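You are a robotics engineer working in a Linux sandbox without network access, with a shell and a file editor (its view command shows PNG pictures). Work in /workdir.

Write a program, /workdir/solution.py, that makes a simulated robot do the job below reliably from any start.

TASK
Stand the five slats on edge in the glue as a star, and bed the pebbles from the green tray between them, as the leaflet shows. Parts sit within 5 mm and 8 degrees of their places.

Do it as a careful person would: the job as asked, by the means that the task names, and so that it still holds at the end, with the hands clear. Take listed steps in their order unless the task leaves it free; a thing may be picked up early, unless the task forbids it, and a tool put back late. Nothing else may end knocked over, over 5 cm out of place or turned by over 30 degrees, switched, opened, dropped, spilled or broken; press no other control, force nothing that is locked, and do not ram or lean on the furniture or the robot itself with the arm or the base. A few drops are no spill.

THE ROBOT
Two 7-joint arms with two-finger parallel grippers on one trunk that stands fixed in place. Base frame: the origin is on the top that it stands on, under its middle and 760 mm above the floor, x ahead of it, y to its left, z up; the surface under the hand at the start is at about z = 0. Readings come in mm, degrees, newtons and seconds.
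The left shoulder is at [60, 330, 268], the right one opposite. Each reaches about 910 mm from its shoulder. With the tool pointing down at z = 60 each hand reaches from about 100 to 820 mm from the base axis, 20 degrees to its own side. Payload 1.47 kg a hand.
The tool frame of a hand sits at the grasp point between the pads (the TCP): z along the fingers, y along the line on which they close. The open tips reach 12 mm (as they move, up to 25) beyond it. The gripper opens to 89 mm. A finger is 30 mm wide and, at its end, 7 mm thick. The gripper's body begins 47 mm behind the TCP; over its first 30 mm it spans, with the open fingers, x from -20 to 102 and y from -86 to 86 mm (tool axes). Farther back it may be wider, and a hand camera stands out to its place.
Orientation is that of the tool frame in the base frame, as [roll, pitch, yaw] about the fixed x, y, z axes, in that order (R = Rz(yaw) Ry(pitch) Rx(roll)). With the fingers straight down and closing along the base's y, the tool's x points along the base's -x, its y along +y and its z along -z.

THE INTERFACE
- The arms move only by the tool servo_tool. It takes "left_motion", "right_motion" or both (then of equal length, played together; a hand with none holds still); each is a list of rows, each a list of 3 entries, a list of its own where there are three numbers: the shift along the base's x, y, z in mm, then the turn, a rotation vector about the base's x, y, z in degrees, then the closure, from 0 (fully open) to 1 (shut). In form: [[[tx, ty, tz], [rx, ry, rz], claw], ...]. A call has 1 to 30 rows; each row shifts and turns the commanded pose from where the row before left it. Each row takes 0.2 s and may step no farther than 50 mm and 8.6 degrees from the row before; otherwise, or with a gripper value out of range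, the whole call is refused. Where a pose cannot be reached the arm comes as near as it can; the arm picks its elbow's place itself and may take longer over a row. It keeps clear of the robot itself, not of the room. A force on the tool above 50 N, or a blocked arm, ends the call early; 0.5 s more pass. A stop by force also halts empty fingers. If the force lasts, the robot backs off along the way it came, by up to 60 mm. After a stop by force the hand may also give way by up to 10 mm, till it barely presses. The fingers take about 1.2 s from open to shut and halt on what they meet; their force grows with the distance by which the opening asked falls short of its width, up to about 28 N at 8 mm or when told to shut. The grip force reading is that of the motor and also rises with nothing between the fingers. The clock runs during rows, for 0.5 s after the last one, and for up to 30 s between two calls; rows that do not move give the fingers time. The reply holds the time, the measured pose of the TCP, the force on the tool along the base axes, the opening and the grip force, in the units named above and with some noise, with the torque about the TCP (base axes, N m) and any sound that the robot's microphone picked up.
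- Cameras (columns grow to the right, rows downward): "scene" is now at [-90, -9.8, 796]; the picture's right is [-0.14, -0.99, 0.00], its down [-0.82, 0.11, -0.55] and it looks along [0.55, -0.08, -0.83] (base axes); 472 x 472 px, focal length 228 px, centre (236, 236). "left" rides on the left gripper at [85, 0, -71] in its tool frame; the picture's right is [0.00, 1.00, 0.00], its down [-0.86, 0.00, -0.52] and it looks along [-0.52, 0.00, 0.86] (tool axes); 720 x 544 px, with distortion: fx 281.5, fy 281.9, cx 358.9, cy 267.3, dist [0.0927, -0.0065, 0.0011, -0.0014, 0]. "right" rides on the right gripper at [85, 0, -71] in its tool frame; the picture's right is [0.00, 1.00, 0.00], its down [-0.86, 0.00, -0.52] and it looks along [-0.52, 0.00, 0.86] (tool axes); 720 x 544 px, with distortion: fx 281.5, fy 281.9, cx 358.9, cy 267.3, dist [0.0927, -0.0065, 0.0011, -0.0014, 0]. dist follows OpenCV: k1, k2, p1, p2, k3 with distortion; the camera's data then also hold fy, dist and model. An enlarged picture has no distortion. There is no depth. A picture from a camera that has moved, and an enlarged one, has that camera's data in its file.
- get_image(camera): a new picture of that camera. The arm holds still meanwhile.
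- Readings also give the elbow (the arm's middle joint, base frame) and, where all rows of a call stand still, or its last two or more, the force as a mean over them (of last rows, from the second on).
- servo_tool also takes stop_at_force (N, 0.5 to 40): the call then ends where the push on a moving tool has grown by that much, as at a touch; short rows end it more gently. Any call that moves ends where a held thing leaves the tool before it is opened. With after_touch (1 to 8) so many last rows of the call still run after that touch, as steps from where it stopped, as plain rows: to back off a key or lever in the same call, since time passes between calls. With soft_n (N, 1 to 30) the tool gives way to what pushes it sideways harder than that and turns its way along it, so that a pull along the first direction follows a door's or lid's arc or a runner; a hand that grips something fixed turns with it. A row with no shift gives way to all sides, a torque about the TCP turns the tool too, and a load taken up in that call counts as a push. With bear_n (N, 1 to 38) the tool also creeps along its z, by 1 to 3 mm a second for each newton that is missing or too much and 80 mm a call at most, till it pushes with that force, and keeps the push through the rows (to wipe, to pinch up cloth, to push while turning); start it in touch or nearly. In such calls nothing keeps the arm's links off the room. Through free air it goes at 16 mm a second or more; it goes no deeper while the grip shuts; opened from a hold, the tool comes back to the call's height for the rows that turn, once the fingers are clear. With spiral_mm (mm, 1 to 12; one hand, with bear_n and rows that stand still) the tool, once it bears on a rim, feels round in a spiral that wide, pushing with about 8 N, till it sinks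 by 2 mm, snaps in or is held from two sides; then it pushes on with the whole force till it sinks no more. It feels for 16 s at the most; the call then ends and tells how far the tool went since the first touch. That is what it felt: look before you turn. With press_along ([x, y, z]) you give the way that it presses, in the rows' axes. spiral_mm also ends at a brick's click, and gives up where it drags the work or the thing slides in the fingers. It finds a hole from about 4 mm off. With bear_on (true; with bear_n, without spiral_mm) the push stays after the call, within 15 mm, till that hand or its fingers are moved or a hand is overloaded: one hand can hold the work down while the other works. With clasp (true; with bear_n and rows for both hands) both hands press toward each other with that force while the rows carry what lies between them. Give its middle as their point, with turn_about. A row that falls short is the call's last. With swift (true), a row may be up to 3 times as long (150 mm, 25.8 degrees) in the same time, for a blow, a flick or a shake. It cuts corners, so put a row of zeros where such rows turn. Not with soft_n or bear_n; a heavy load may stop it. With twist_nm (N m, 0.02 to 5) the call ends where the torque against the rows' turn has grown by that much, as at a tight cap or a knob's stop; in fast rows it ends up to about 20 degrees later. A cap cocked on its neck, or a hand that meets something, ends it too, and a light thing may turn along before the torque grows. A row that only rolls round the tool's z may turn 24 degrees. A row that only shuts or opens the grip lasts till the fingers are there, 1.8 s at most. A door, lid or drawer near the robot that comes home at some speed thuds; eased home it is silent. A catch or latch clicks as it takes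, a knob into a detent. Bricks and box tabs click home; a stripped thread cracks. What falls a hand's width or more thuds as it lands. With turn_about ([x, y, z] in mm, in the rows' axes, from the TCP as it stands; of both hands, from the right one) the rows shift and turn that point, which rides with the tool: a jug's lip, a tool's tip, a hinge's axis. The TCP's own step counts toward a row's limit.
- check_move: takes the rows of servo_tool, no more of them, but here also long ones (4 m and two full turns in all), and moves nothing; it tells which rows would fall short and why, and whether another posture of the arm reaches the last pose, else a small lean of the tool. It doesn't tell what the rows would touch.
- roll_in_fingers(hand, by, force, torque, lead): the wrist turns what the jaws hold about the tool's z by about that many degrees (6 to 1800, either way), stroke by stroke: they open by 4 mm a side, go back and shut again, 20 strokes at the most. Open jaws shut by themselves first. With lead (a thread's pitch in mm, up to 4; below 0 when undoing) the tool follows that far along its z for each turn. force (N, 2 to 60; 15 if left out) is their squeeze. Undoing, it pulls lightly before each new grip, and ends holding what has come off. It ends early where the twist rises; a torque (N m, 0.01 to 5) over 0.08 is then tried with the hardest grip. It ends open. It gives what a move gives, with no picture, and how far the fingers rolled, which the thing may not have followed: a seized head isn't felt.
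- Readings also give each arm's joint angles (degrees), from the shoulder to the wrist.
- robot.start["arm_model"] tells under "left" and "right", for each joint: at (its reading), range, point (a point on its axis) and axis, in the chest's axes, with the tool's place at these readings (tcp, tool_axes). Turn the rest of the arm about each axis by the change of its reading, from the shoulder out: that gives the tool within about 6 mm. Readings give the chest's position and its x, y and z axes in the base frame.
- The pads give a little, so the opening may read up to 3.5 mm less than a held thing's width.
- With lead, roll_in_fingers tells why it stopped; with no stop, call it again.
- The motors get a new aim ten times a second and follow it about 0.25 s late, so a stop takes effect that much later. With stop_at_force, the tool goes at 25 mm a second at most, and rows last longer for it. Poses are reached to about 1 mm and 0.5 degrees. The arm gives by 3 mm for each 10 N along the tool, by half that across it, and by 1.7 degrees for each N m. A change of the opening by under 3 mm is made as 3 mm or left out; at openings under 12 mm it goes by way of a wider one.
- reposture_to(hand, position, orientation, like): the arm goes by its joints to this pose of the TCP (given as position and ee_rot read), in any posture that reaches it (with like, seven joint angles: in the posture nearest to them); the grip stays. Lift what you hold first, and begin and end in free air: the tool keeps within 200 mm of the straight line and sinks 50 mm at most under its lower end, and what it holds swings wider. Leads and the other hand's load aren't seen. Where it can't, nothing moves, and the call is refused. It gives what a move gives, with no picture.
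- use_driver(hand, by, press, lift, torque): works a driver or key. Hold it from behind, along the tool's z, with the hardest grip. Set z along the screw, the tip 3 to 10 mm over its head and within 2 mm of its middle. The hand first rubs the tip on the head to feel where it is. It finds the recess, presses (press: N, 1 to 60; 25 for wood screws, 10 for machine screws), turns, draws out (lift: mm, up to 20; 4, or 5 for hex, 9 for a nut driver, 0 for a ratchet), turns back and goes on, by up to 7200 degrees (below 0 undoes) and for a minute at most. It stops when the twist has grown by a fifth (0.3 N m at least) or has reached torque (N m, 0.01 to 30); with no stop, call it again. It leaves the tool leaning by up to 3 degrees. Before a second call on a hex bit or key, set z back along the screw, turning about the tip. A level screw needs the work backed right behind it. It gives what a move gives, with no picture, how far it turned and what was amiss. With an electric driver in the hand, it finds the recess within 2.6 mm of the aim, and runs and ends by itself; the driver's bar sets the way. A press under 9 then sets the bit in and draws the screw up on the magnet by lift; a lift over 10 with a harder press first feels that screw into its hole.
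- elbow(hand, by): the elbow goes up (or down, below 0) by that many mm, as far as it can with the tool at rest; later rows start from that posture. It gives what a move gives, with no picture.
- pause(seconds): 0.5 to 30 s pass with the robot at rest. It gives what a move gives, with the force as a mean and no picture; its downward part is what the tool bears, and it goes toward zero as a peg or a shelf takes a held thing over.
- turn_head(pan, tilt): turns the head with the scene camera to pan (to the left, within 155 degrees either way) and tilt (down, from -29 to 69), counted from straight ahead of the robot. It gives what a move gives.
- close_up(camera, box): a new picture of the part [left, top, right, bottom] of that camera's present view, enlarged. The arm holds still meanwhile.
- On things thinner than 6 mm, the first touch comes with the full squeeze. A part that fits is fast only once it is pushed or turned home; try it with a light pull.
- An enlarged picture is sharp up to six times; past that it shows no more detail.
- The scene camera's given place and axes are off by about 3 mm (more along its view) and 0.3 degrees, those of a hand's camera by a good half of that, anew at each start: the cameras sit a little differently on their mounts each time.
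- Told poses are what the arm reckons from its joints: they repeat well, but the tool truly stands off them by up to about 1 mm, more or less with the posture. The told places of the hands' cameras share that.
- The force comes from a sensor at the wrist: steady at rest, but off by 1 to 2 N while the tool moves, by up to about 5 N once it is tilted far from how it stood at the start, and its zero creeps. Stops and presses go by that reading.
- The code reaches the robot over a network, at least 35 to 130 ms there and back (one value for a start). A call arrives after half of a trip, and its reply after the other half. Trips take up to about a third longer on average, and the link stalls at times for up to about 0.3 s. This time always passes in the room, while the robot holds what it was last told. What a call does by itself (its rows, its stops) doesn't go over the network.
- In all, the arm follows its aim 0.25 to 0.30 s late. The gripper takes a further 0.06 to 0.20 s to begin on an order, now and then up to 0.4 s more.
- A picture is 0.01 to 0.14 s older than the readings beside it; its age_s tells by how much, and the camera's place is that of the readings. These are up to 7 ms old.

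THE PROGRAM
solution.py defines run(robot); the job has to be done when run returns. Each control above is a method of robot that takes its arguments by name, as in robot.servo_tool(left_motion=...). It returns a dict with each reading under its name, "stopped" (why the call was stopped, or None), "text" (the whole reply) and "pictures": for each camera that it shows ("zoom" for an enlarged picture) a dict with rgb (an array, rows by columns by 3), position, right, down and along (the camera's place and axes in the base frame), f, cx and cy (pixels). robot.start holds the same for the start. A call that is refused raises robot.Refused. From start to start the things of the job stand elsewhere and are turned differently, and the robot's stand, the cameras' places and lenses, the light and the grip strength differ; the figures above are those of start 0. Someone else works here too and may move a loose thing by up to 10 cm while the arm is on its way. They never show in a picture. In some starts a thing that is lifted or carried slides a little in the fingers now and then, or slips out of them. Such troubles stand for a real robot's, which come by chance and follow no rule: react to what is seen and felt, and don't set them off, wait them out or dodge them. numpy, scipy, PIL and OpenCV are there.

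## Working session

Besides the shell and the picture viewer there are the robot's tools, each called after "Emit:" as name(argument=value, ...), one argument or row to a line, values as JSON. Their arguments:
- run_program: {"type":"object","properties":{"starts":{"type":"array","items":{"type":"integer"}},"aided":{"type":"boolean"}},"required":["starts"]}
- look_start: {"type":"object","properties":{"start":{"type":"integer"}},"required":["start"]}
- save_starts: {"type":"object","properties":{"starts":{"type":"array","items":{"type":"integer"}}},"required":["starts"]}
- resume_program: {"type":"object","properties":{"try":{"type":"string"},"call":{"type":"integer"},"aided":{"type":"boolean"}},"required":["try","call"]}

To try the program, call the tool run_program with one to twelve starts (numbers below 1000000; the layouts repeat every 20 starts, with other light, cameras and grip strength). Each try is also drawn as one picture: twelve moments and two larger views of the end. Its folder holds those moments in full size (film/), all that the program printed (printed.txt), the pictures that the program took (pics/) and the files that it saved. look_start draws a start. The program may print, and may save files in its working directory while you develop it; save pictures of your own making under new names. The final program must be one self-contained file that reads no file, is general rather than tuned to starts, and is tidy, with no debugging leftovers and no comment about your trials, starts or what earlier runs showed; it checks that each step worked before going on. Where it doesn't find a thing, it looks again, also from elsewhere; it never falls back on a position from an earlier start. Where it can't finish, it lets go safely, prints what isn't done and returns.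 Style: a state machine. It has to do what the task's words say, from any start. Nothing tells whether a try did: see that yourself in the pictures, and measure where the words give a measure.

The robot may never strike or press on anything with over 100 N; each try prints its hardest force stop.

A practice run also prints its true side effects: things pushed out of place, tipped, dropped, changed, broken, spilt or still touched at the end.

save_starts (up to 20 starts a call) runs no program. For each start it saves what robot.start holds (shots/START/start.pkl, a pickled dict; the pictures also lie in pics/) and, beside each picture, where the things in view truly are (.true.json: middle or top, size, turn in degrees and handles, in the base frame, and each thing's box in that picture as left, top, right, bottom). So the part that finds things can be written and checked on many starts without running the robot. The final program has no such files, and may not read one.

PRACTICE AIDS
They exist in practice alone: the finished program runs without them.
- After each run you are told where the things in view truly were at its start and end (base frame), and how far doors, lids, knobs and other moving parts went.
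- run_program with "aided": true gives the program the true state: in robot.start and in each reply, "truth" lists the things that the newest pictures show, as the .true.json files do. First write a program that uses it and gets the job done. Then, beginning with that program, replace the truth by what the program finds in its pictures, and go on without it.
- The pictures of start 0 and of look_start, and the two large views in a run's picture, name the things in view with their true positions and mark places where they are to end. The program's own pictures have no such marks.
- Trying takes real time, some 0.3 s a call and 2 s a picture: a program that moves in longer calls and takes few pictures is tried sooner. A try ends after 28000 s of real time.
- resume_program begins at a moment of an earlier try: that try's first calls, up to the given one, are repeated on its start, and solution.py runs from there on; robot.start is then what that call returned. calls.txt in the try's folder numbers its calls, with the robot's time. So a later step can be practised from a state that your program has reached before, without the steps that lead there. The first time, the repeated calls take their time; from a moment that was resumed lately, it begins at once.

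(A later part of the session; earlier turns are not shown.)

```bash
cd /workdir && ls && wc -l core.py dev.py && cat mk.sh && sed -n 1,420p core.py
```

```text
an1.py
an10.py
an11.py
an2.py
an3.py
an4.py
an5.py
an6.py
an7.py
an8.py
an9.py
core.py
dev.py
geo.py
lib0.py
mk.sh
opt.py
pics
runs
shots
solution.py
start0
t1.py
t2.py
t3.py
t4.py
t5.py
t6.py
tl.py
tmp
vis.py
 1076 core.py
   91 dev.py
 1167 total
cat /workdir/core.py /workdir/dev.py > /workdir/solution.py
"""Pebble star: stands five slats on edge in the glue and beds fourteen pebbles between them.

The left hand sets the slats, the right hand the pebbles, in the leaflet's order. Lengths are in
mm and angles in degrees. A plane pose is (x, y, yaw); a hand's pose is (x, y, z, yaw, tilt).
"""
from dataclasses import dataclass, replace
from enum import Enum, auto

import cv2
import numpy as np
from scipy import ndimage
from scipy.spatial.transform import Rotation

# ---------------------------------------------------------------- the things

GLUE_Z, RACK_Z, TRAY_Z, TABLE_Z = 8.3, 8.0, 4.0, 0.0
BOARD_EDGES = (95.0, 74.5, 96.7, 75.2)  # the glue's edges from the board's middle: +x, +y, -x, -y
SLAT_LENGTH, SLAT_THICKNESS, SLAT_HEIGHT = 110.0, 8.0, 21.3
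TRAY_HALF, TRAY_WALL = np.array([89.0, 131.0]), 5.0

ANGLES, RADIUS_STEP = np.arange(0.0, 360.0, 2.0), 0.05
RADII = np.arange(4.0, 20.0, RADIUS_STEP)
TINT_WEIGHTS = np.float32([1, 2.5, 2.5])
PEBBLE_HEIGHT = {"red": 18.0, "tan": 17.0, "black": 16.0, "grey": 15.0}
PEBBLE_COLOUR = {"red": (0.45, 0.25, 0.21), "tan": (0.70, 0.66, 0.53),
                 "black": (0.19, 0.19, 0.19), "grey": (0.41, 0.44, 0.46)}
PEBBLE_SHAPE = {  # the outline from above: harmonics of its radius
    "red": (12.96, 0, .95 + .48j, -.67j, .06 + .16j, .15 - .22j, .03 + .05j, .05 - .02j),
    "tan": (13.05, 0, 1.25 + .26j, -.42 + .04j, .03 - .06j, -.01 - .04j, .06 + .10j, -.02 + .03j),
    "black": (11.52, 0, 1.35 - .03j, -.36 + .37j, .20 + .09j, -.03 + .01j, -.01 - .04j, -.03 + .02j),
    "grey": (11.03, 0, .29 - .27j, .24 - .01j, .02 - .02j, -.08 - .01j, -.08 - .03j, -.03 + .05j)}

QUARTERS = ((1, 1), (-1, 1), (1, -1), (-1, -1))
LEAFLET = (  # its steps in order: the kind of part and its poses on the board
    ("slat", [(0.0, 0.0, 90.0)]),
    ("slat", [(50.1 * a, 37.6 * b, 38.0 * a * b) for a, b in QUARTERS]),
    ("red", [(42.6, 0.0, 0.0), (-42.6, 0.0, 0.0)]),
    ("tan", [(75.2 * a, 19.8 * b, -90 - 20.0 * a * b) for a, b in QUARTERS]),
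    ("black", [(20.3 * a, 42.6 * b, -90 - 14.5 * a * b) for a, b in QUARTERS]),
    ("grey", [(45.5 * a, 60.8 * b, -90 - 54.5 * a * b) for a, b in QUARTERS]))
SLAT_EASE = np.array([1.8, 1.1])  # the diagonals keep this much farther from the middle
GOOD, ALLOWED = (3.6, 5.0), (4.7, 7.5)  # how far a part may be off its place, and turned

# ---------------------------------------------------------------- the robot

DOWN = np.diag([-1.0, 1.0, -1.0])
MOUNT = np.array([85.0, 0.0, -70.7])  # a hand's camera in the tool frame
MOUNT_AXES = np.array([[0, 1, 0], [-0.8563, 0, -0.5165], [-0.5165, 0, 0.8563]])
TIPS_IN_CAMERA = np.array([0.0, 18.46, 109.3])
FULL_OPENING, TIP_REACH = 88.9, 25.3
PAD_HALF, PLATE_HALF, PLATE_THICKNESS, BAR_HALF, BAR_THICKNESS = 15.0, 15.5, 7.0, 9.0, 13.3
HAND_CORNERS = np.array([(x, y * s) for x, y in ((-102, 45), (20, 45), (9, 70), (-9, 70)) for s in (1, -1)], float)
BACK_LIMIT = 585.0  # the leaflet and the heater stand behind this x
CARRY_Z = 76.0
LOOK_YAW = 180.0


# ---------------------------------------------------------------- geometry

def heading(deg):
    a = np.radians(deg)
    return np.stack([np.cos(a), np.sin(a)], -1)


def turned(points, deg):
    p = np.asarray(points, float)
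    c, s = np.cos(np.radians(deg)), np.sin(np.radians(deg))
    return np.stack([c * p[..., 0] - s * p[..., 1], s * p[..., 0] + c * p[..., 1]], -1)


def wrap(deg, period=360.0):
    return (deg + period / 2) % period - period / 2


def to_world(frame, points):
    return frame[..., :2] + turned(points, frame[..., 2])


def to_frame(frame, points):
    return turned(np.asarray(points) - frame[:2], -frame[2])


def compose(frame, pose):
    return np.append(to_world(frame, pose[:2]), frame[2] + pose[2])


def relative(frame, pose):
    return np.append(to_frame(frame, pose[:2]), pose[2] - frame[2])


def apart(a, b):
    return float(np.hypot(a[0] - b[0], a[1] - b[1]))


def at_height(points, z):
    p = np.asarray(points, float)
    return np.concatenate([p, np.broadcast_to(z, p.shape[:-1])[..., None]], -1)


def grid(centre, half, step, yaw=0.0):
    a, b = (np.arange(-int(h / step), int(h / step) + 1) * step for h in half)
    return np.asarray(centre)[:2] + turned(np.stack(np.meshgrid(a, b, indexing="ij"), -1), yaw)


def box_distance(points, half):
    """Distance to a rectangle round the origin, below zero inside it."""
    d = np.abs(points) - half
    return np.linalg.norm(np.maximum(d, 0), axis=-1) + np.minimum(d.max(-1), 0)


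def peak(values):
    """Where the values are highest along the last axis, between samples."""
    i = np.clip(np.argmax(values, -1), 1, values.shape[-1] - 2)[..., None]
    a, b, c = (np.take_along_axis(values, i + k, -1)[..., 0] for k in (-1, 0, 1))
    return i[..., 0] + np.clip((a - c) / np.minimum(2 * (a - 2 * b + c), -1e-9), -1, 1)


def radii_of(harmonics, angles=ANGLES):
    return np.real(np.exp(1j * np.radians(angles)[..., None] * np.arange(len(harmonics))) @ np.array(harmonics))


OUTLINES = {kind: np.array([radii_of(shape, side * (ANGLES - ANGLES[:, None])) for side in (1, -1)])
            for kind, shape in PEBBLE_SHAPE.items()}  # by the side that is up, the turn and the angle


@dataclass(eq=False)
class Part:
    kind: str
    pose: np.ndarray
    floor: float  # the height of what it rests on
    upright: bool = True  # a slat on edge, a pebble with its top side up
    exact: bool = False  # its turn has been measured

    @property
    def half(self):
        return np.array([SLAT_LENGTH, SLAT_THICKNESS if self.upright else SLAT_HEIGHT]) / 2

    @property
    def height(self):
        return PEBBLE_HEIGHT.get(self.kind, SLAT_HEIGHT if self.upright else SLAT_THICKNESS)

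    @property
    def radii(self):
        """A pebble's outline at ANGLES, in its own frame."""
        return OUTLINES[self.kind][0 if self.upright else 1, 0]

    def distance(self, points):
        p = to_frame(self.pose, points)
        if self.kind == "slat":
            return box_distance(p, self.half)
        angle = np.degrees(np.arctan2(p[..., 1], p[..., 0]))
        return np.linalg.norm(p, axis=-1) - self.radii[np.rint(angle / 2).astype(int) % len(ANGLES)]

    def error(self, pose):
        """How far it is from this pose, and how far turned."""
        return apart(self.pose, pose), abs(wrap(self.pose[2] - pose[2], 180 if self.kind == "slat" else 360))


@dataclass(eq=False)
class Place:
    step: int
    kind: str
    pose: np.ndarray  # on the board
    part: Part = None  # what lies there now
    tries: int = 0

    def done(self, board, limits):
        return (self.part is not None and self.part.upright
                and np.all(np.array(self.part.error(compose(board, self.pose))) <= limits))


# ---------------------------------------------------------------- seeing

class View:
    """A picture, in units of the glue's white, and the camera that took it."""

    def __init__(self, picture, position, white):
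        self.image = picture["rgb"].astype(np.float32) / np.float32(white)
        self.position = np.array(position, float)
        self.axes = np.array([picture[k] for k in ("right", "down", "along")], float)
        self.focal = np.array([picture["f"], picture.get("fy", picture["f"])], float)
        self.centre = np.array([picture["cx"], picture["cy"]], float)
        self.dist = picture.get("dist")

    def slopes(self, points):
        q = (np.asarray(points, float) - self.position) @ self.axes.T
        return q[..., :2] / np.maximum(q[..., 2:], 1.0)

    def pixels(self, points):
        x, y = np.moveaxis(self.slopes(points), -1, 0)
        if self.dist is not None:
            k1, k2, p1, p2, k3 = self.dist
            r = np.minimum(x * x + y * y, 4.0)
            g = 1 + k1 * r + k2 * r ** 2 + k3 * r ** 3
            x, y = (x * g + 2 * p1 * x * y + p2 * (r + 2 * x * x),
                    y * g + p1 * (r + 2 * y * y) + 2 * p2 * x * y)
        return np.stack([x, y], -1) * self.focal + self.centre

    def at(self, pixels):
        uv = pixels.reshape(-1, pixels.shape[-2], 2).astype(np.float32)
        found = cv2.remap(self.image, uv, None, cv2.INTER_LINEAR, borderMode=cv2.BORDER_REPLICATE)
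        return found.reshape(pixels.shape[:-1] + (3,))

    def colours(self, points):
        return self.at(self.pixels(points))

    def sees(self, points):
        """Which points lie in the picture, and not where the fingers may hide them."""
        uv, (x, y) = self.pixels(points), np.moveaxis(self.slopes(points), -1, 0)
        inside = ((uv >= 0) & (uv <= np.array(self.image.shape[1::-1]) - 1)).all(-1)
        return inside & (y < np.clip(0.6 * np.abs(x) - 0.25, 0.12, 0.7))


def tints(colours):
    """Brightness and two tints; a shadow changes the first and hardly the others."""
    r, g, b = np.moveaxis(np.asarray(colours, np.float32), -1, 0)
    level = (r + g + b) / 3 + 0.06
    return np.stack([np.log(level), (r - b) / level, (g - (r + b) / 2) / level], -1)


def brightness(colours):
    return np.log(colours.mean(-1) + 0.06)


def brown(colours):
    """1 on the rack's brown, 0 on other colours."""
    r, g, b = np.moveaxis(colours, -1, 0)
    return np.clip(np.minimum(0.6 * (r - g), g - b) / ((r + g + b) / 3 + 0.04) / 0.12 - 0.17, 0, 1)


def paint(colours):
    """1 on the slats' paint, 0 on the rack and on light things."""
    return (1 - brown(colours)) * np.clip((0.45 - np.minimum(colours[..., 1], colours[..., 2] + 0.1)) / 0.15, 0, 1)


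def glue_edge(inner, outer):
    """How much two neighbouring colours look like the glue's edge, from 0 to 1."""
    return np.tanh(np.maximum(brightness(inner) - brightness(outer), 0) / 0.15)


def slat_edge(inner, outer):
    """The same for a slat's edge: paint within, a lighter or brown ground without, or any sharp change."""
    darker = (np.sqrt(np.abs(outer.min(-1))) - np.sqrt(np.abs(inner.min(-1)))) / 0.25
    browner = np.minimum(paint(inner), brown(outer))
    change = np.linalg.norm((tints(inner) - tints(outer)) * TINT_WEIGHTS, axis=-1) / 0.5
    return 0.6 * np.tanh(np.maximum(darker, 1.5 * browner).clip(0)) + 0.4 * np.tanh(change)


def likeness(colours, kind):
    """1 where the colour is that of such a pebble, 0 where it is far from it."""
    spread = (0.45, 0.3, 0.14) if kind == "red" else (0.45, 0.12, 0.09)
    return np.exp(-(((tints(colours) - tints(PEBBLE_COLOUR[kind])) / spread) ** 2).sum(-1) ** 2)


def fingertips(view):
    """The middle between the open fingertips, in the camera's axes."""
    offsets = np.linspace(-0.07, 0.07, 281)

    def edge(x, y, way):
        points = np.stack([x, y], -1)[:, None] + offsets[:, None] * np.array(way)
        shade = view.at(points * view.focal + view.centre).mean((0, 2))
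        return np.interp(peak(ndimage.gaussian_filter1d(shade, 3, order=1)), np.arange(len(offsets)), offsets)

    tips = []
    for side in (-1, 1):
        x, y = side * 0.425, 0.168
        down = np.linspace(0.025, 0.08, 24)
        for _ in range(3):
            x -= side * edge(x - side * 0.3 * down, y + down, (-side, 0))
            y -= edge(x + side * np.linspace(0.028, 0.05, 12), np.full(12, y), (0, -1))
        tips.append((x, y))
    tips = np.array(tips)
    return np.append(tips.mean(0), 1.0) * 92.0 / (tips[1, 0] - tips[0, 0])


def box_edges(reaches, top, bottom, camera, counts):
    """Rows (x, y, normal x, normal y, inner z, outer z) round a box as this camera sees it."""
    rows = []
    for k, reach in enumerate(reaches):
        normal, along = heading(90.0 * k), heading(90.0 * k + 90)
        spread = np.linspace(-1, 1, counts[k % 2]) * (0.9 * reaches[(k + 1) % 4] - 1)
        outer = bottom if camera @ normal > reach else top
        rows += [(*(reach * normal + t * along), *normal, top, outer) for t in spread]
    return np.array(rows)


def board_edges():
    return box_edges(BOARD_EDGES, GLUE_Z, GLUE_Z, np.zeros(2), (30, 36))


def slat_edges(slat, view):
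    return box_edges(np.tile(slat.half, 2), slat.floor + slat.height, slat.floor,
                     to_frame(slat.pose, view.position[:2]), (7, 20))


def edge_fits(view, edges, measure, pose, offsets, width):
    """How well each edge point would fit, were it moved out by these offsets."""
    return measure(*(view.colours(at_height(to_world(
        pose, edges[:, None, :2] + (offsets + side * width)[:, None] * edges[:, None, 2:4]), z[:, None]))
        for side, z in ((-1, edges[:, 4]), (1, edges[:, 5]))))


def fit_edges(view, edges, measure, pose, reach, turn):
    """The pose near this one at which the edges fit best, and how well each point does."""
    cube = np.stack(np.meshgrid(*[np.linspace(-1, 1, 15)] * 3, indexing="ij"), -1).reshape(-1, 3)
    levers = np.vstack([edges[:, 2:4].T, np.radians(edges[:, 0] * edges[:, 3] - edges[:, 1] * edges[:, 2])])
    for span in (reach, reach, 0.8):
        moves = cube * (span, span, turn * span / reach)
        steps = np.rint(moves @ levers / 0.1).astype(int)
        offsets = np.arange(steps.min(), steps.max() + 1) * 0.1
        table = edge_fits(view, edges, measure, pose, offsets, max(0.5, span / 6))
        fits = table[np.arange(len(edges)), steps - steps.min()].mean(-1)
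        pose = compose(pose, moves[fits >= fits.max() - 0.003].mean(0))
    return pose, edge_fits(view, edges, measure, pose, np.zeros(1), 1.0)[:, 0]


def side_fits(edges, fits):
    return np.array([fits[edges[:, 2:4] @ heading(90.0 * k) > 0.5].mean() for k in range(4)])


def fit_board(view, pose, reach=6.0):
    """The board's pose near this one, or None."""
    edges = board_edges()
    pose, fits = fit_edges(view, edges, glue_edge, pose, reach, reach / 2)
    sides = side_fits(edges, fits)
    return pose if min(sides) > 0.12 and np.mean(sides) > 0.35 else None


def find_board(view, centre, half):
    """The likeliest pose of the board: four edges that are lighter within than without."""
    best, step = (-1.0, None), 2.0
    reach = np.hypot(*half) + 125
    for yaw in np.arange(-60.0, 61.0, 2.5):
        points = grid(centre, (reach, reach), step, yaw)
        shade = brightness(view.colours(at_height(points, GLUE_Z)))
        sides = []
        for axis, (across, along) in enumerate(((95, 75), (75, 95))):
            rise = np.tanh(ndimage.gaussian_filter1d(shade, 0.8, axis, order=1) / 0.03)
            rise = ndimage.uniform_filter1d(rise, int(2 * along / step) - 4, 1 - axis)
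            sides += [np.roll(side * rise, side * round(across / step), axis) for side in (1, -1)]
        fit = (np.min(sides, 0) + np.mean(sides, 0)) * (box_distance(points - centre, half) < 0)
        if fit.max() > best[0]:
            best = fit.max(), np.append(points.reshape(-1, 2)[fit.argmax()], yaw)
    return best[1]


def register(view, board, slats):
    """The board's pose as this close view has it, by its edges and its slats, or None."""
    edges = [board_edges()]
    for slat in slats:
        own, pose = slat_edges(slat, view), relative(board, slat.pose)
        edges.append(np.column_stack([to_world(pose, own[:, :2]), -turned(own[:, 2:4], pose[2]), own[:, 5], own[:, 4]]))
    edges = np.vstack(edges)
    edges = edges[view.sees(at_height(to_world(board, edges[:, :2]), edges[:, 4]))]
    if len(edges) < 20:
        return board
    pose, fits = fit_edges(view, edges, glue_edge, board, 3.0, 0.6)
    return pose if fits.mean() > 0.25 and apart(pose, board) < 4 else None


def fit_slat(view, pose, floor, attitudes=(True, False), reach=6.0):
    """The slat near this pose, on edge or flat, whichever fits better, or None."""
    best = (1.4, None)
    for upright in attitudes:
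        slat = Part("slat", pose, floor, upright=upright, exact=True)
        edges = slat_edges(slat, view)
        slat.pose, fits = fit_edges(view, edges, slat_edge, pose, reach, reach * 0.7)
        ends, faces = np.sort(side_fits(edges, fits).reshape(2, 2).T)
        slat.info = (np.round(ends, 2), np.round(faces, 2))
        if ends[1] > 0.3 and faces[1] > 0.35 and ends.sum() + faces.sum() > best[0]:
            best = ends.sum() + faces.sum(), slat
    return best[1]


def find_slats(view, centre, half, floor_at, expected=()):
    """The slats in this region."""
    slats = [fit_slat(view, slat.pose, slat.floor) for slat in expected]
    slats = [slat for slat in slats if slat is not None]
    points = grid(centre, np.add(half, 60), 2.0)
    lifted = at_height(points, GLUE_Z + SLAT_HEIGHT - 4)
    painted = (paint(view.colours(lifted)) * view.sees(lifted)).astype(np.float32)
    for slat in slats:
        painted[slat.distance(points) < 3] = 0
    cell = grid((0, 0), (60, 60), 2.0)
    yaws = np.arange(0.0, 180.0, 3.0)
    fits = []
    for yaw in yaws:
        u, v = np.abs(np.moveaxis(turned(cell, -yaw), -1, 0))
        middle, flanks = ((u < 52) & (np.abs(v - shift) < 3.5) for shift in (0, 17))
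        fits.append(cv2.filter2D(painted, -1, middle / middle.sum() - flanks / flanks.sum()))
    fits = np.array(fits) * (box_distance(points - centre[:2], half) < 0)
    best, turn = fits.max(0), yaws[fits.argmax(0)]
    for _ in range(12):
        i = np.unravel_index(best.argmax(), best.shape)
        if best[i] < 0.4:
            break
        pose = np.append(points[i], turn[i])
        slat = fit_slat(view, pose, floor_at(view, pose))
        if slat is not None and all(other.distance(slat.pose[:2]) > 0 for other in slats):
            slats.append(slat)
        best[(slat or Part("slat", pose, 0.0)).distance(points) < 5] = 0
    return slats


def find_tray(view, centre, half):
    """The pose of the green tray, or None."""
    points = grid(centre, half, 1.5)
    shades = tints(ndimage.gaussian_filter(view.colours(at_height(points, 12.0)), (1, 1, 0)))
    labels, count = ndimage.label(ndimage.binary_opening(shades[..., 2] > 0.13, iterations=2))
    if not count:
        return None
    patch = points[labels == 1 + np.argmax(np.bincount(labels.ravel())[1:])]
    middle, size, yaw = cv2.minAreaRect(patch.astype(np.float32))
    if size[0] > size[1]:
        size, yaw = size[::-1], yaw + 90
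    return np.append(middle, wrap(yaw, 180)) if np.abs(np.array(size) - 2 * TRAY_HALF).max() < 14 else None


def rim_strength(view, centre, z, blur):
    """How sharply the colour changes outward from a centre, at ANGLES and RADII, and the colours."""
```

```bash
cd /workdir && sed -n 420,780p core.py
```

```text
    """How sharply the colour changes outward from a centre, at ANGLES and RADII, and the colours."""
    colours = view.colours(at_height(centre + heading(ANGLES)[:, None] * RADII[:, None], z))
    sigma = max(blur, 0.9 * np.linalg.norm(view.position - (*centre, z)) / view.focal[0]) / RADIUS_STEP
    change = ndimage.gaussian_filter(tints(colours) * TINT_WEIGHTS, (1.5, sigma, 0), (0, 1, 0),
                                     mode=("wrap", "nearest", "nearest"))
    return np.linalg.norm(change, axis=-1) * sigma, colours


def fit_pebble(view, kind, centre, floor):
    """The pebble whose outline fits best near this point, or None. Its turn is true from straight above."""
    centre, z = np.array(centre[:2], float), floor + PEBBLE_HEIGHT[kind] / 2
    rays, each = heading(ANGLES), np.arange(len(ANGLES))
    swell = (PEBBLE_HEIGHT[kind] / 2 * rays @ (centre - view.position[:2]) / (view.position[2] - z)) ** 2
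    outlines = np.sqrt(OUTLINES[kind] ** 2 + swell)
    for reach, stride, blur in ((4.0, 6, 0.5), (1.2, 3, 0.25), (0.3, 2, 0.12)):
        strength, colours = rim_strength(view, centre, z, blur)
        gain = np.tanh(strength / 0.1)
        shifts = grid((0, 0), (reach, reach), reach / 6).reshape(-1, 2)
        radii = outlines[:, ::stride, None, ::3] + shifts @ rays[::3].T
        fits = gain[each[::3], np.rint((radii - RADII[0]) / RADIUS_STEP).astype(int).clip(0, len(RADII) - 1)].mean(-1)
        side, turn, shift = np.unravel_index(fits.argmax(), fits.shape)
        centre = centre + shifts[shift]
    strength, colours = rim_strength(view, centre, z, 0.1)
    outline = outlines[side, turn * stride]
    found = RADII[0] + RADIUS_STEP * peak(np.where(np.abs(RADII - outline[:, None]) < 0.35, strength, 0))
    gain = np.tanh(strength[each, np.rint((found - RADII[0]) / RADIUS_STEP).astype(int)] / 0.1)
    slope = (np.roll(outline, 1) - np.roll(outline, -1)) / (2 * ANGLES[1])
    basis, weights = np.column_stack([rays, slope, np.ones(len(rays))]), gain
    for _ in range(6):
        terms = np.linalg.lstsq(basis * weights[:, None], (found - outline) * weights, rcond=None)[0]
        misses = found - outline - basis @ terms
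        weights = gain / np.hypot(1, misses / 0.06)
    like = likeness(np.median(colours[:, RADII < outline.min() - 1].reshape(-1, 3), 0), kind)
    pebble = Part(kind, np.append(centre + terms[:2], wrap(ANGLES[turn * stride] + terms[2])), floor, side == 0)
    pebble.info = (round(float(gain.mean()), 2), round(float(np.percentile(gain, 20)), 2), round(float(np.median(np.abs(misses))), 3), round(float(terms[3]), 2), round(float(like), 2), np.round(fits.max((1, 2)), 2).tolist())
    return pebble if gain.mean() > 0.55 and like > 0.02 else None


def find_pebbles(view, centre, half, floor_at, expected=(), slats=()):
    """The pebbles in this region."""
    pebbles = [fit_pebble(view, pebble.kind, pebble.pose, pebble.floor) for pebble in expected]
    pebbles = [pebble for pebble in pebbles if pebble is not None]
    points = grid(centre, np.add(half, 18), 1.0)
    lifted = at_height(points, 14.0)
    colours = ndimage.gaussian_filter(view.colours(lifted), (1, 1, 0))
    usable = view.sees(lifted) & (box_distance(points - centre[:2], half) < 0)
    for part in [*slats, *pebbles]:
        usable &= part.distance(points) > 4
    radius = np.linalg.norm(grid((0, 0), (18, 18), 1.0), axis=-1)
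    kinds, fits = list(PEBBLE_SHAPE), []
    for kind in kinds:
        size = PEBBLE_SHAPE[kind][0]
        disc, ring = radius < size - 2, np.abs(radius - size - 4) < 1.5
        fits.append(usable * cv2.filter2D(likeness(colours, kind), -1, disc / disc.sum() - ring / ring.sum()))
    best, which = np.max(fits, 0), np.argmax(fits, 0)
    for _ in range(30):
        i = np.unravel_index(best.argmax(), best.shape)
        if best[i] < 0.35:
            break
        pebble = fit_pebble(view, kinds[which[i]], points[i], floor_at(view, points[i]))
        if pebble is not None and all(other.distance(pebble.pose[:2]) > 4 for other in [*slats, *pebbles]):
            pebbles.append(pebble)
        best[np.linalg.norm(points - points[i], axis=-1) < 14] = 0
    return pebbles


# ---------------------------------------------------------------- planning

@dataclass
class Grasp:
    pose: np.ndarray  # the tool's plane pose in the part's frame
    width: float
    lift: float  # the fingertips above the part's underside
    gap: float  # each finger's room as it comes down, open
    cost: float


class Surroundings:
    """What the fingers have to keep clear of."""

    def __init__(self, parts, tray):
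        self.parts, self.tray = parts, tray
        self.maps = {}

    def distances(self, points, z):
        """The distance from points at this height to the nearest thing."""
        room = np.full(points.shape[:-1], 50.0)
        middle = points.reshape(-1, 2).mean(0)
        reach = np.linalg.norm(points - middle, axis=-1).max()
        for part in self.parts:
            if part.floor + part.height > z - 1 and part.distance(middle) < reach:
                room = np.minimum(room, part.distance(points))
        if self.tray is not None and z < 13.5:
            wall = box_distance(to_frame(self.tray, points), TRAY_HALF - 12) - 12 + TRAY_WALL / 2
            room = np.minimum(room, np.abs(wall) - TRAY_WALL / 2)
        return room

    def room(self, points, z):
        """The same for many points close together, read from a map."""
        centre = np.round(points.reshape(-1, 2)[::7].mean(0) / 20) * 20
        if (*centre, z) not in self.maps:
            self.maps[(*centre, z)] = self.distances(grid(centre, (80, 80), 0.8), z)
        cells = np.moveaxis((points - centre + 80) / 0.8, -1, 0)
        return ndimage.map_coordinates(self.maps[(*centre, z)], cells, order=1, mode="nearest")

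    def finger_room(self, tools, openings, z):
        """The fingers' least distance from anything, for each tool pose, with the tips at z."""
        room = []
        for half, inner, outer, rise in ((PLATE_HALF, 0.0, PLATE_THICKNESS, 0.0),
                                         (BAR_HALF, PLATE_THICKNESS, BAR_THICKNESS, 7.5)):
            x = np.r_[np.linspace(-half, half, 9), -half, half, -half, half]
            y = np.r_[[outer] * 9, [inner] * 2, [(inner + outer) / 2] * 2] + np.asarray(openings)[..., None] / 2
            y = np.concatenate([y, -y], -1)
            points = np.stack([np.broadcast_to(np.tile(x, 2), y.shape), y], -1)
            room.append(self.room(to_world(tools[..., None, :], points), z + rise).min(-1))
        return np.minimum(*room)

    def hand_fits(self, tools):
        """Whether the hand keeps off the tall things at the back and beside the tray's right edge."""
        corners = to_world(tools[..., None, :], HAND_CORNERS)
        fits = corners[..., 0].max(-1) < BACK_LIMIT
        if self.tray is not None:
            beyond = -TRAY_HALF[1] - to_frame(self.tray, corners)[..., 1]
            fits &= (beyond < np.where(np.abs(HAND_CORNERS[:, 1]) > 60, 0, 35)).all(-1)
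        return fits


def pebble_grasps(pebble):
    """Ways to pinch a pebble; with the pads' edges, where there is no room beside it."""
    outline = heading(ANGLES) * pebble.radii[:, None]
    tangent = np.roll(outline, -2, 0) - np.roll(outline, 2, 0)
    grasps = []
    for angle in np.arange(0.0, 360.0, 5.0):
        along, across = turned(outline, -angle).T
        slopes = turned(tangent, -angle)
        for offset in (0, 4, 7, 10, 12, 14, 15, 16, 17):
            covered = along > offset - PAD_HALF
            ends = np.where(covered, across, -99).argmax(), np.where(covered, across, 99).argmin()
            width = across[ends[0]] - across[ends[1]]
            skew = abs(np.degrees(np.arctan2(along[ends[0]] - along[ends[1]], width)))
            slope = max(np.degrees(np.arctan2(abs(slopes[k, 1]), abs(slopes[k, 0]))) for k in ends)
            margin = min(along[k] for k in ends) - (offset - PAD_HALF)
            if slope > 16 or skew > 16:
                continue
            cost = (skew / 9) ** 2 + (slope / 9) ** 2 + (max(0.0, 6 - margin) / 5) ** 2 + offset / 40
            point = turned((offset, (across[ends[0]] + across[ends[1]]) / 2), angle)
            grasps += [Grasp(np.append(point, angle + flip), width, 4.5, gap, cost + extra + flip / 1200)
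                       for flip in (0, 180) for gap, extra in ((4.0, 0.0), (1.8, 1.5))]
    return grasps


def slat_grasps(slat):
    """Ways to hold a slat on edge by its faces."""
    return [Grasp(np.array([offset, 0.0, flip]), SLAT_THICKNESS, lift, gap, abs(offset) / 12 + shallow + narrow)
            for offset in np.arange(-40.0, 41.0, 8.0) for flip in (0, 180)
            for lift, shallow in ((10.0, 0.0), (15.0, 2.0)) for gap, narrow in ((6.0, 0.0), (3.0, 1.0))]


def release_opening(part, grasp):
    return grasp.width + (2 * grasp.gap if part.kind == "slat" else 2.6)


def plan_move(arm, part, here, goals, floor, there):
    """The best (cost, grasp, goal) that takes the part to one of the goals, or None.

    goals: rows of (x, y, yaw, cost). here, there: the surroundings at both ends."""
    grasps = slat_grasps(part) if part.kind == "slat" else pebble_grasps(part)
    goals, options = np.asarray(goals, float), []
    for lift in {grasp.lift for grasp in grasps}:
        chosen = [grasp for grasp in grasps if grasp.lift == lift]
        poses = np.array([grasp.pose for grasp in chosen])
        tools = np.column_stack([to_world(part.pose, poses[:, :2]), part.pose[2] + poses[:, 2]])
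        room = here.finger_room(tools, [grasp.width + 2 * grasp.gap for grasp in chosen], part.floor + lift)
        costs = np.array([grasp.cost for grasp in chosen]) + arm.strain(tools) + np.maximum(2.5 - room, 0) ** 2 / 2
        usable = np.flatnonzero(here.hand_fits(tools) & (room > -0.3))
        if not len(usable):
            continue
        poses, openings = poses[usable], [release_opening(part, chosen[k]) for k in usable]
        for goal in goals:
            tools = np.column_stack([to_world(goal, poses[:, :2]), goal[2] + poses[:, 2]])
            room = there.finger_room(tools, openings, floor + lift)
            total = costs[usable] + goal[3] + arm.strain(tools) + np.maximum(1.5 - room, 0) ** 2
            total[~there.hand_fits(tools) | (room < -1.0)] = np.inf
            options.append((total.min(), chosen[usable[total.argmin()]], goal[:3]))
    return min((option for option in options if option[0] < np.inf), key=lambda option: option[0], default=None)


# ---------------------------------------------------------------- moving

class Trouble(Exception):
    """A step did not go as meant."""


def orientation(yaw, tilt):
    return Rotation.from_euler("ZY", [yaw, tilt], degrees=True).as_matrix() @ DOWN


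class Arm:
    """One arm. Its pose is the measured one, with the yaw counted on through the wrist's range."""

    def __init__(self, robot, side):
        self.robot, self.side = robot, side
        self.sign = 1 if side == "left" else -1
        self.take_reading(robot.start)
        self.asked = self.opening
        self.lens = robot.start["pictures"][side]
        self.camera_bias = self.lens["position"] - (self.pose[:3] + self.rotation @ MOUNT)
        self.mount_error = None
        self.white = np.percentile(self.lens["rgb"].reshape(-1, 3), 90, axis=0)

    @property
    def opening(self):
        return self.reading[self.side + "_opening"]

    def bearing(self, points):
        return np.degrees(np.arctan2(points[..., 1] - 330.0 * self.sign, points[..., 0] - 60.0))

    def strain(self, tools):
        """A cost for tool poses that bring the wrist near the end of its range."""
        return np.maximum(1 - np.abs(wrap(tools[..., 2] - self.bearing(tools))) / 25, 0) * 0.6

    def take_reading(self, reading):
        self.reading = reading
        self.rotation = Rotation.from_euler("xyz", reading[self.side + "_ee_rot"], degrees=True).as_matrix()
        yaw, tilt, _ = Rotation.from_matrix(self.rotation @ DOWN).as_euler("ZYX", degrees=True)
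        position = np.array(reading[self.side + "_position"], float)
        wound = self.bearing(position) + 180 + self.sign * reading[self.side + "_joint angles"][6]
        self.pose = np.append(position, (wound + wrap(yaw - wound), tilt))

    def play(self, steps, opening=None, **limits):
        self.asked = self.asked if opening is None else opening
        claw = float(np.clip(1 - self.asked / FULL_OPENING, 0, 1))
        rows = [[list(map(float, shift)), list(map(float, turn)), claw] for shift, turn in steps]
        self.take_reading(self.robot.servo_tool(**{self.side + "_motion": rows}, **limits))

    def follow(self, poses, opening=None, **limits):
        """Plays one row for each pose. Tells whether the arm went all the way untouched."""
        for first in range(0, len(poses), 30):
            steps, position, rotation = [], self.pose[:3], self.rotation
            for pose in poses[first:first + 30]:
                turn = orientation(*pose[3:]) @ rotation.T
                steps.append((pose[:3] - position, Rotation.from_matrix(turn).as_rotvec(degrees=True)))
                position, rotation = pose[:3], turn @ rotation
            self.play(steps, opening, **limits)
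            askew = np.degrees(Rotation.from_matrix(self.rotation @ rotation.T).magnitude())
            if self.reading["stopped"] or np.linalg.norm(self.pose[:3] - position) > 4 or askew > 2.5:
                return False
        return True

    def line(self, start, end, step):
        count = max(1, int(np.ceil(max(np.linalg.norm(end[:3] - start[:3]) / step,
                                       np.linalg.norm(end[3:] - start[3:]) / 8.0))))
        return list(start + (end - start) * np.arange(1, count + 1)[:, None] / count)

    def travel(self, x, y, z, yaw, tilt=0.0, opening=None, step=35.0):
        """Goes over to a pose at the greater of both heights, keeping off the back."""
        for _ in range(3):
            bearing = self.bearing(np.array([x, y]))
            wound = self.pose[3] + wrap(yaw - self.pose[3]) - bearing
            end = np.array([x, y, z, bearing + (wound if -12 < wound < 372 else wound % 360), tilt])
            start, over = self.pose.copy(), end.copy()
            start[2] = over[2] = max(self.pose[2], z, CARRY_Z)
            level = self.line(start, over, step)
            for pose in level[:-1]:
                pose[0] = min(pose[0], BACK_LIMIT - turned(HAND_CORNERS, pose[3])[:, 0].max())
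            poses, last = [], self.pose
            for pose in [start, *level, end]:
                if np.abs(pose - last).max() > 0.01:
                    poses += self.line(last, pose, step + 10)
                last = pose
            if self.follow(poses + [end], opening):
                return
            if self.reading["stopped"]:
                break
        raise Trouble(f"the {self.side} arm did not get there: {self.reading['stopped']}")

    def rise(self, z, step=8.0):
        if z > self.pose[2] and not self.follow(self.line(self.pose, np.r_[self.pose[:2], z, self.pose[3:]], step)):
            raise Trouble(f"the {self.side} arm was stopped as it rose: {self.reading['stopped']}")

    def sink(self, tool, z, step, force):
        """Goes straight down to z at this plane pose. Tells whether it touched something on the way."""
        end = np.array([*tool[:2], z, self.pose[3] + wrap(tool[2] - self.pose[3]), 0.0])
        start = np.r_[end[:2], self.pose[2], end[3:]]
        return not self.follow(self.line(self.pose, start, step) + self.line(start, end, step), stop_at_force=force)

    def grip(self, opening):
        for _ in range(2):
            self.play([np.zeros((2, 3))], opening)

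    def keep_elbow_up(self):
        elbow = np.array(self.reading[self.side + "_elbow"][:2]) - (60.0, 330.0 * self.sign)
        if abs(turned(elbow, -self.bearing(self.pose))[1]) > 70 and self.pose[2] > CARRY_Z - 15:
            self.take_reading(self.robot.elbow(hand=self.side, by=300))

    def view(self, picture):
        view = View(picture, picture["position"], self.white)
        view.position -= self.camera_bias + (0 if self.mount_error is None else self.mount_error @ view.axes)
        return view

    def look(self, centre=None, half=None, z=GLUE_Z, yaw=0.0):
        """A picture from where the hand is: the whole of it, or enlarged on a patch."""
        if centre is None:
            return self.view(self.robot.get_image(camera=self.side)["pictures"][self.side])
        aim = View(self.lens, self.pose[:3] + self.rotation @ MOUNT, 1.0)
        aim.axes = MOUNT_AXES @ self.rotation.T
        pixels = aim.pixels(at_height(grid(centre, half, min(half) / 4, yaw), z)).reshape(-1, 2)
        size = aim.image.shape[1::-1]
        box = np.r_[np.clip(pixels.min(0), 0, size), np.clip(pixels.max(0) + 1, 0, size)]
        return self.view(self.robot.close_up(camera=self.side, box=[int(v) for v in box])["pictures"]["zoom"])

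    def hold_camera(self, point, z, tilt=20.0, yaw=LOOK_YAW):
        """Brings the camera straight over a point, with the fingers open and out of the way."""
        self.keep_elbow_up()
        self.travel(*(np.append(point[:2], z) - orientation(yaw, tilt) @ MOUNT), yaw, tilt, FULL_OPENING)

    def calibrate(self, board):
        """Finds how the camera sits on the hand, from the fingertips seen against the glue."""
        errors = []
        for shift in (50.0, 35.0, 20.0):
            self.travel(board[0] + shift, board[1], CARRY_Z, LOOK_YAW, opening=FULL_OPENING)
            zoom = self.robot.close_up(camera=self.side, box=[180, 220, 540, 400])["pictures"]["zoom"]
            errors.append(fingertips(self.view(zoom)) - TIPS_IN_CAMERA)
        error = np.median(errors, 0)
        if np.linalg.norm(error) > 12:
            raise Trouble(f"the {self.side} camera does not show the fingertips where they belong")
        self.mount_error = error

    def park(self):
        self.travel(330.0, 450.0 * self.sign, 270.0, LOOK_YAW, opening=FULL_OPENING)


# ---------------------------------------------------------------- the job

class State(Enum):
    PREPARE = auto()
    REVIEW = auto()
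    FIND = auto()
    PLAN = auto()
    PICK = auto()
    CARRY = auto()
    SET_DOWN = auto()
    RECOVER = auto()
    FINISH = auto()
    END = auto()


class Job:
    def __init__(self, robot):
        self.robot = robot
        self.arms = {side: Arm(robot, side) for side in ("left", "right")}
        self.arm = None  # the arm at work
        self.places = [Place(step, kind, np.array(pose)) for step, (kind, poses) in enumerate(LEAFLET) for pose in poses]
        self.board = self.tray = None
        self.on_board, self.off_board = [], []  # the parts in the latest looks
        self.leads = []  # (kind, point) where a part was lost
        self.open_places = []
        self.place = self.part = self.grasp = self.goal = None
        self.prepared = self.holding = False
        self.troubles = 0
```

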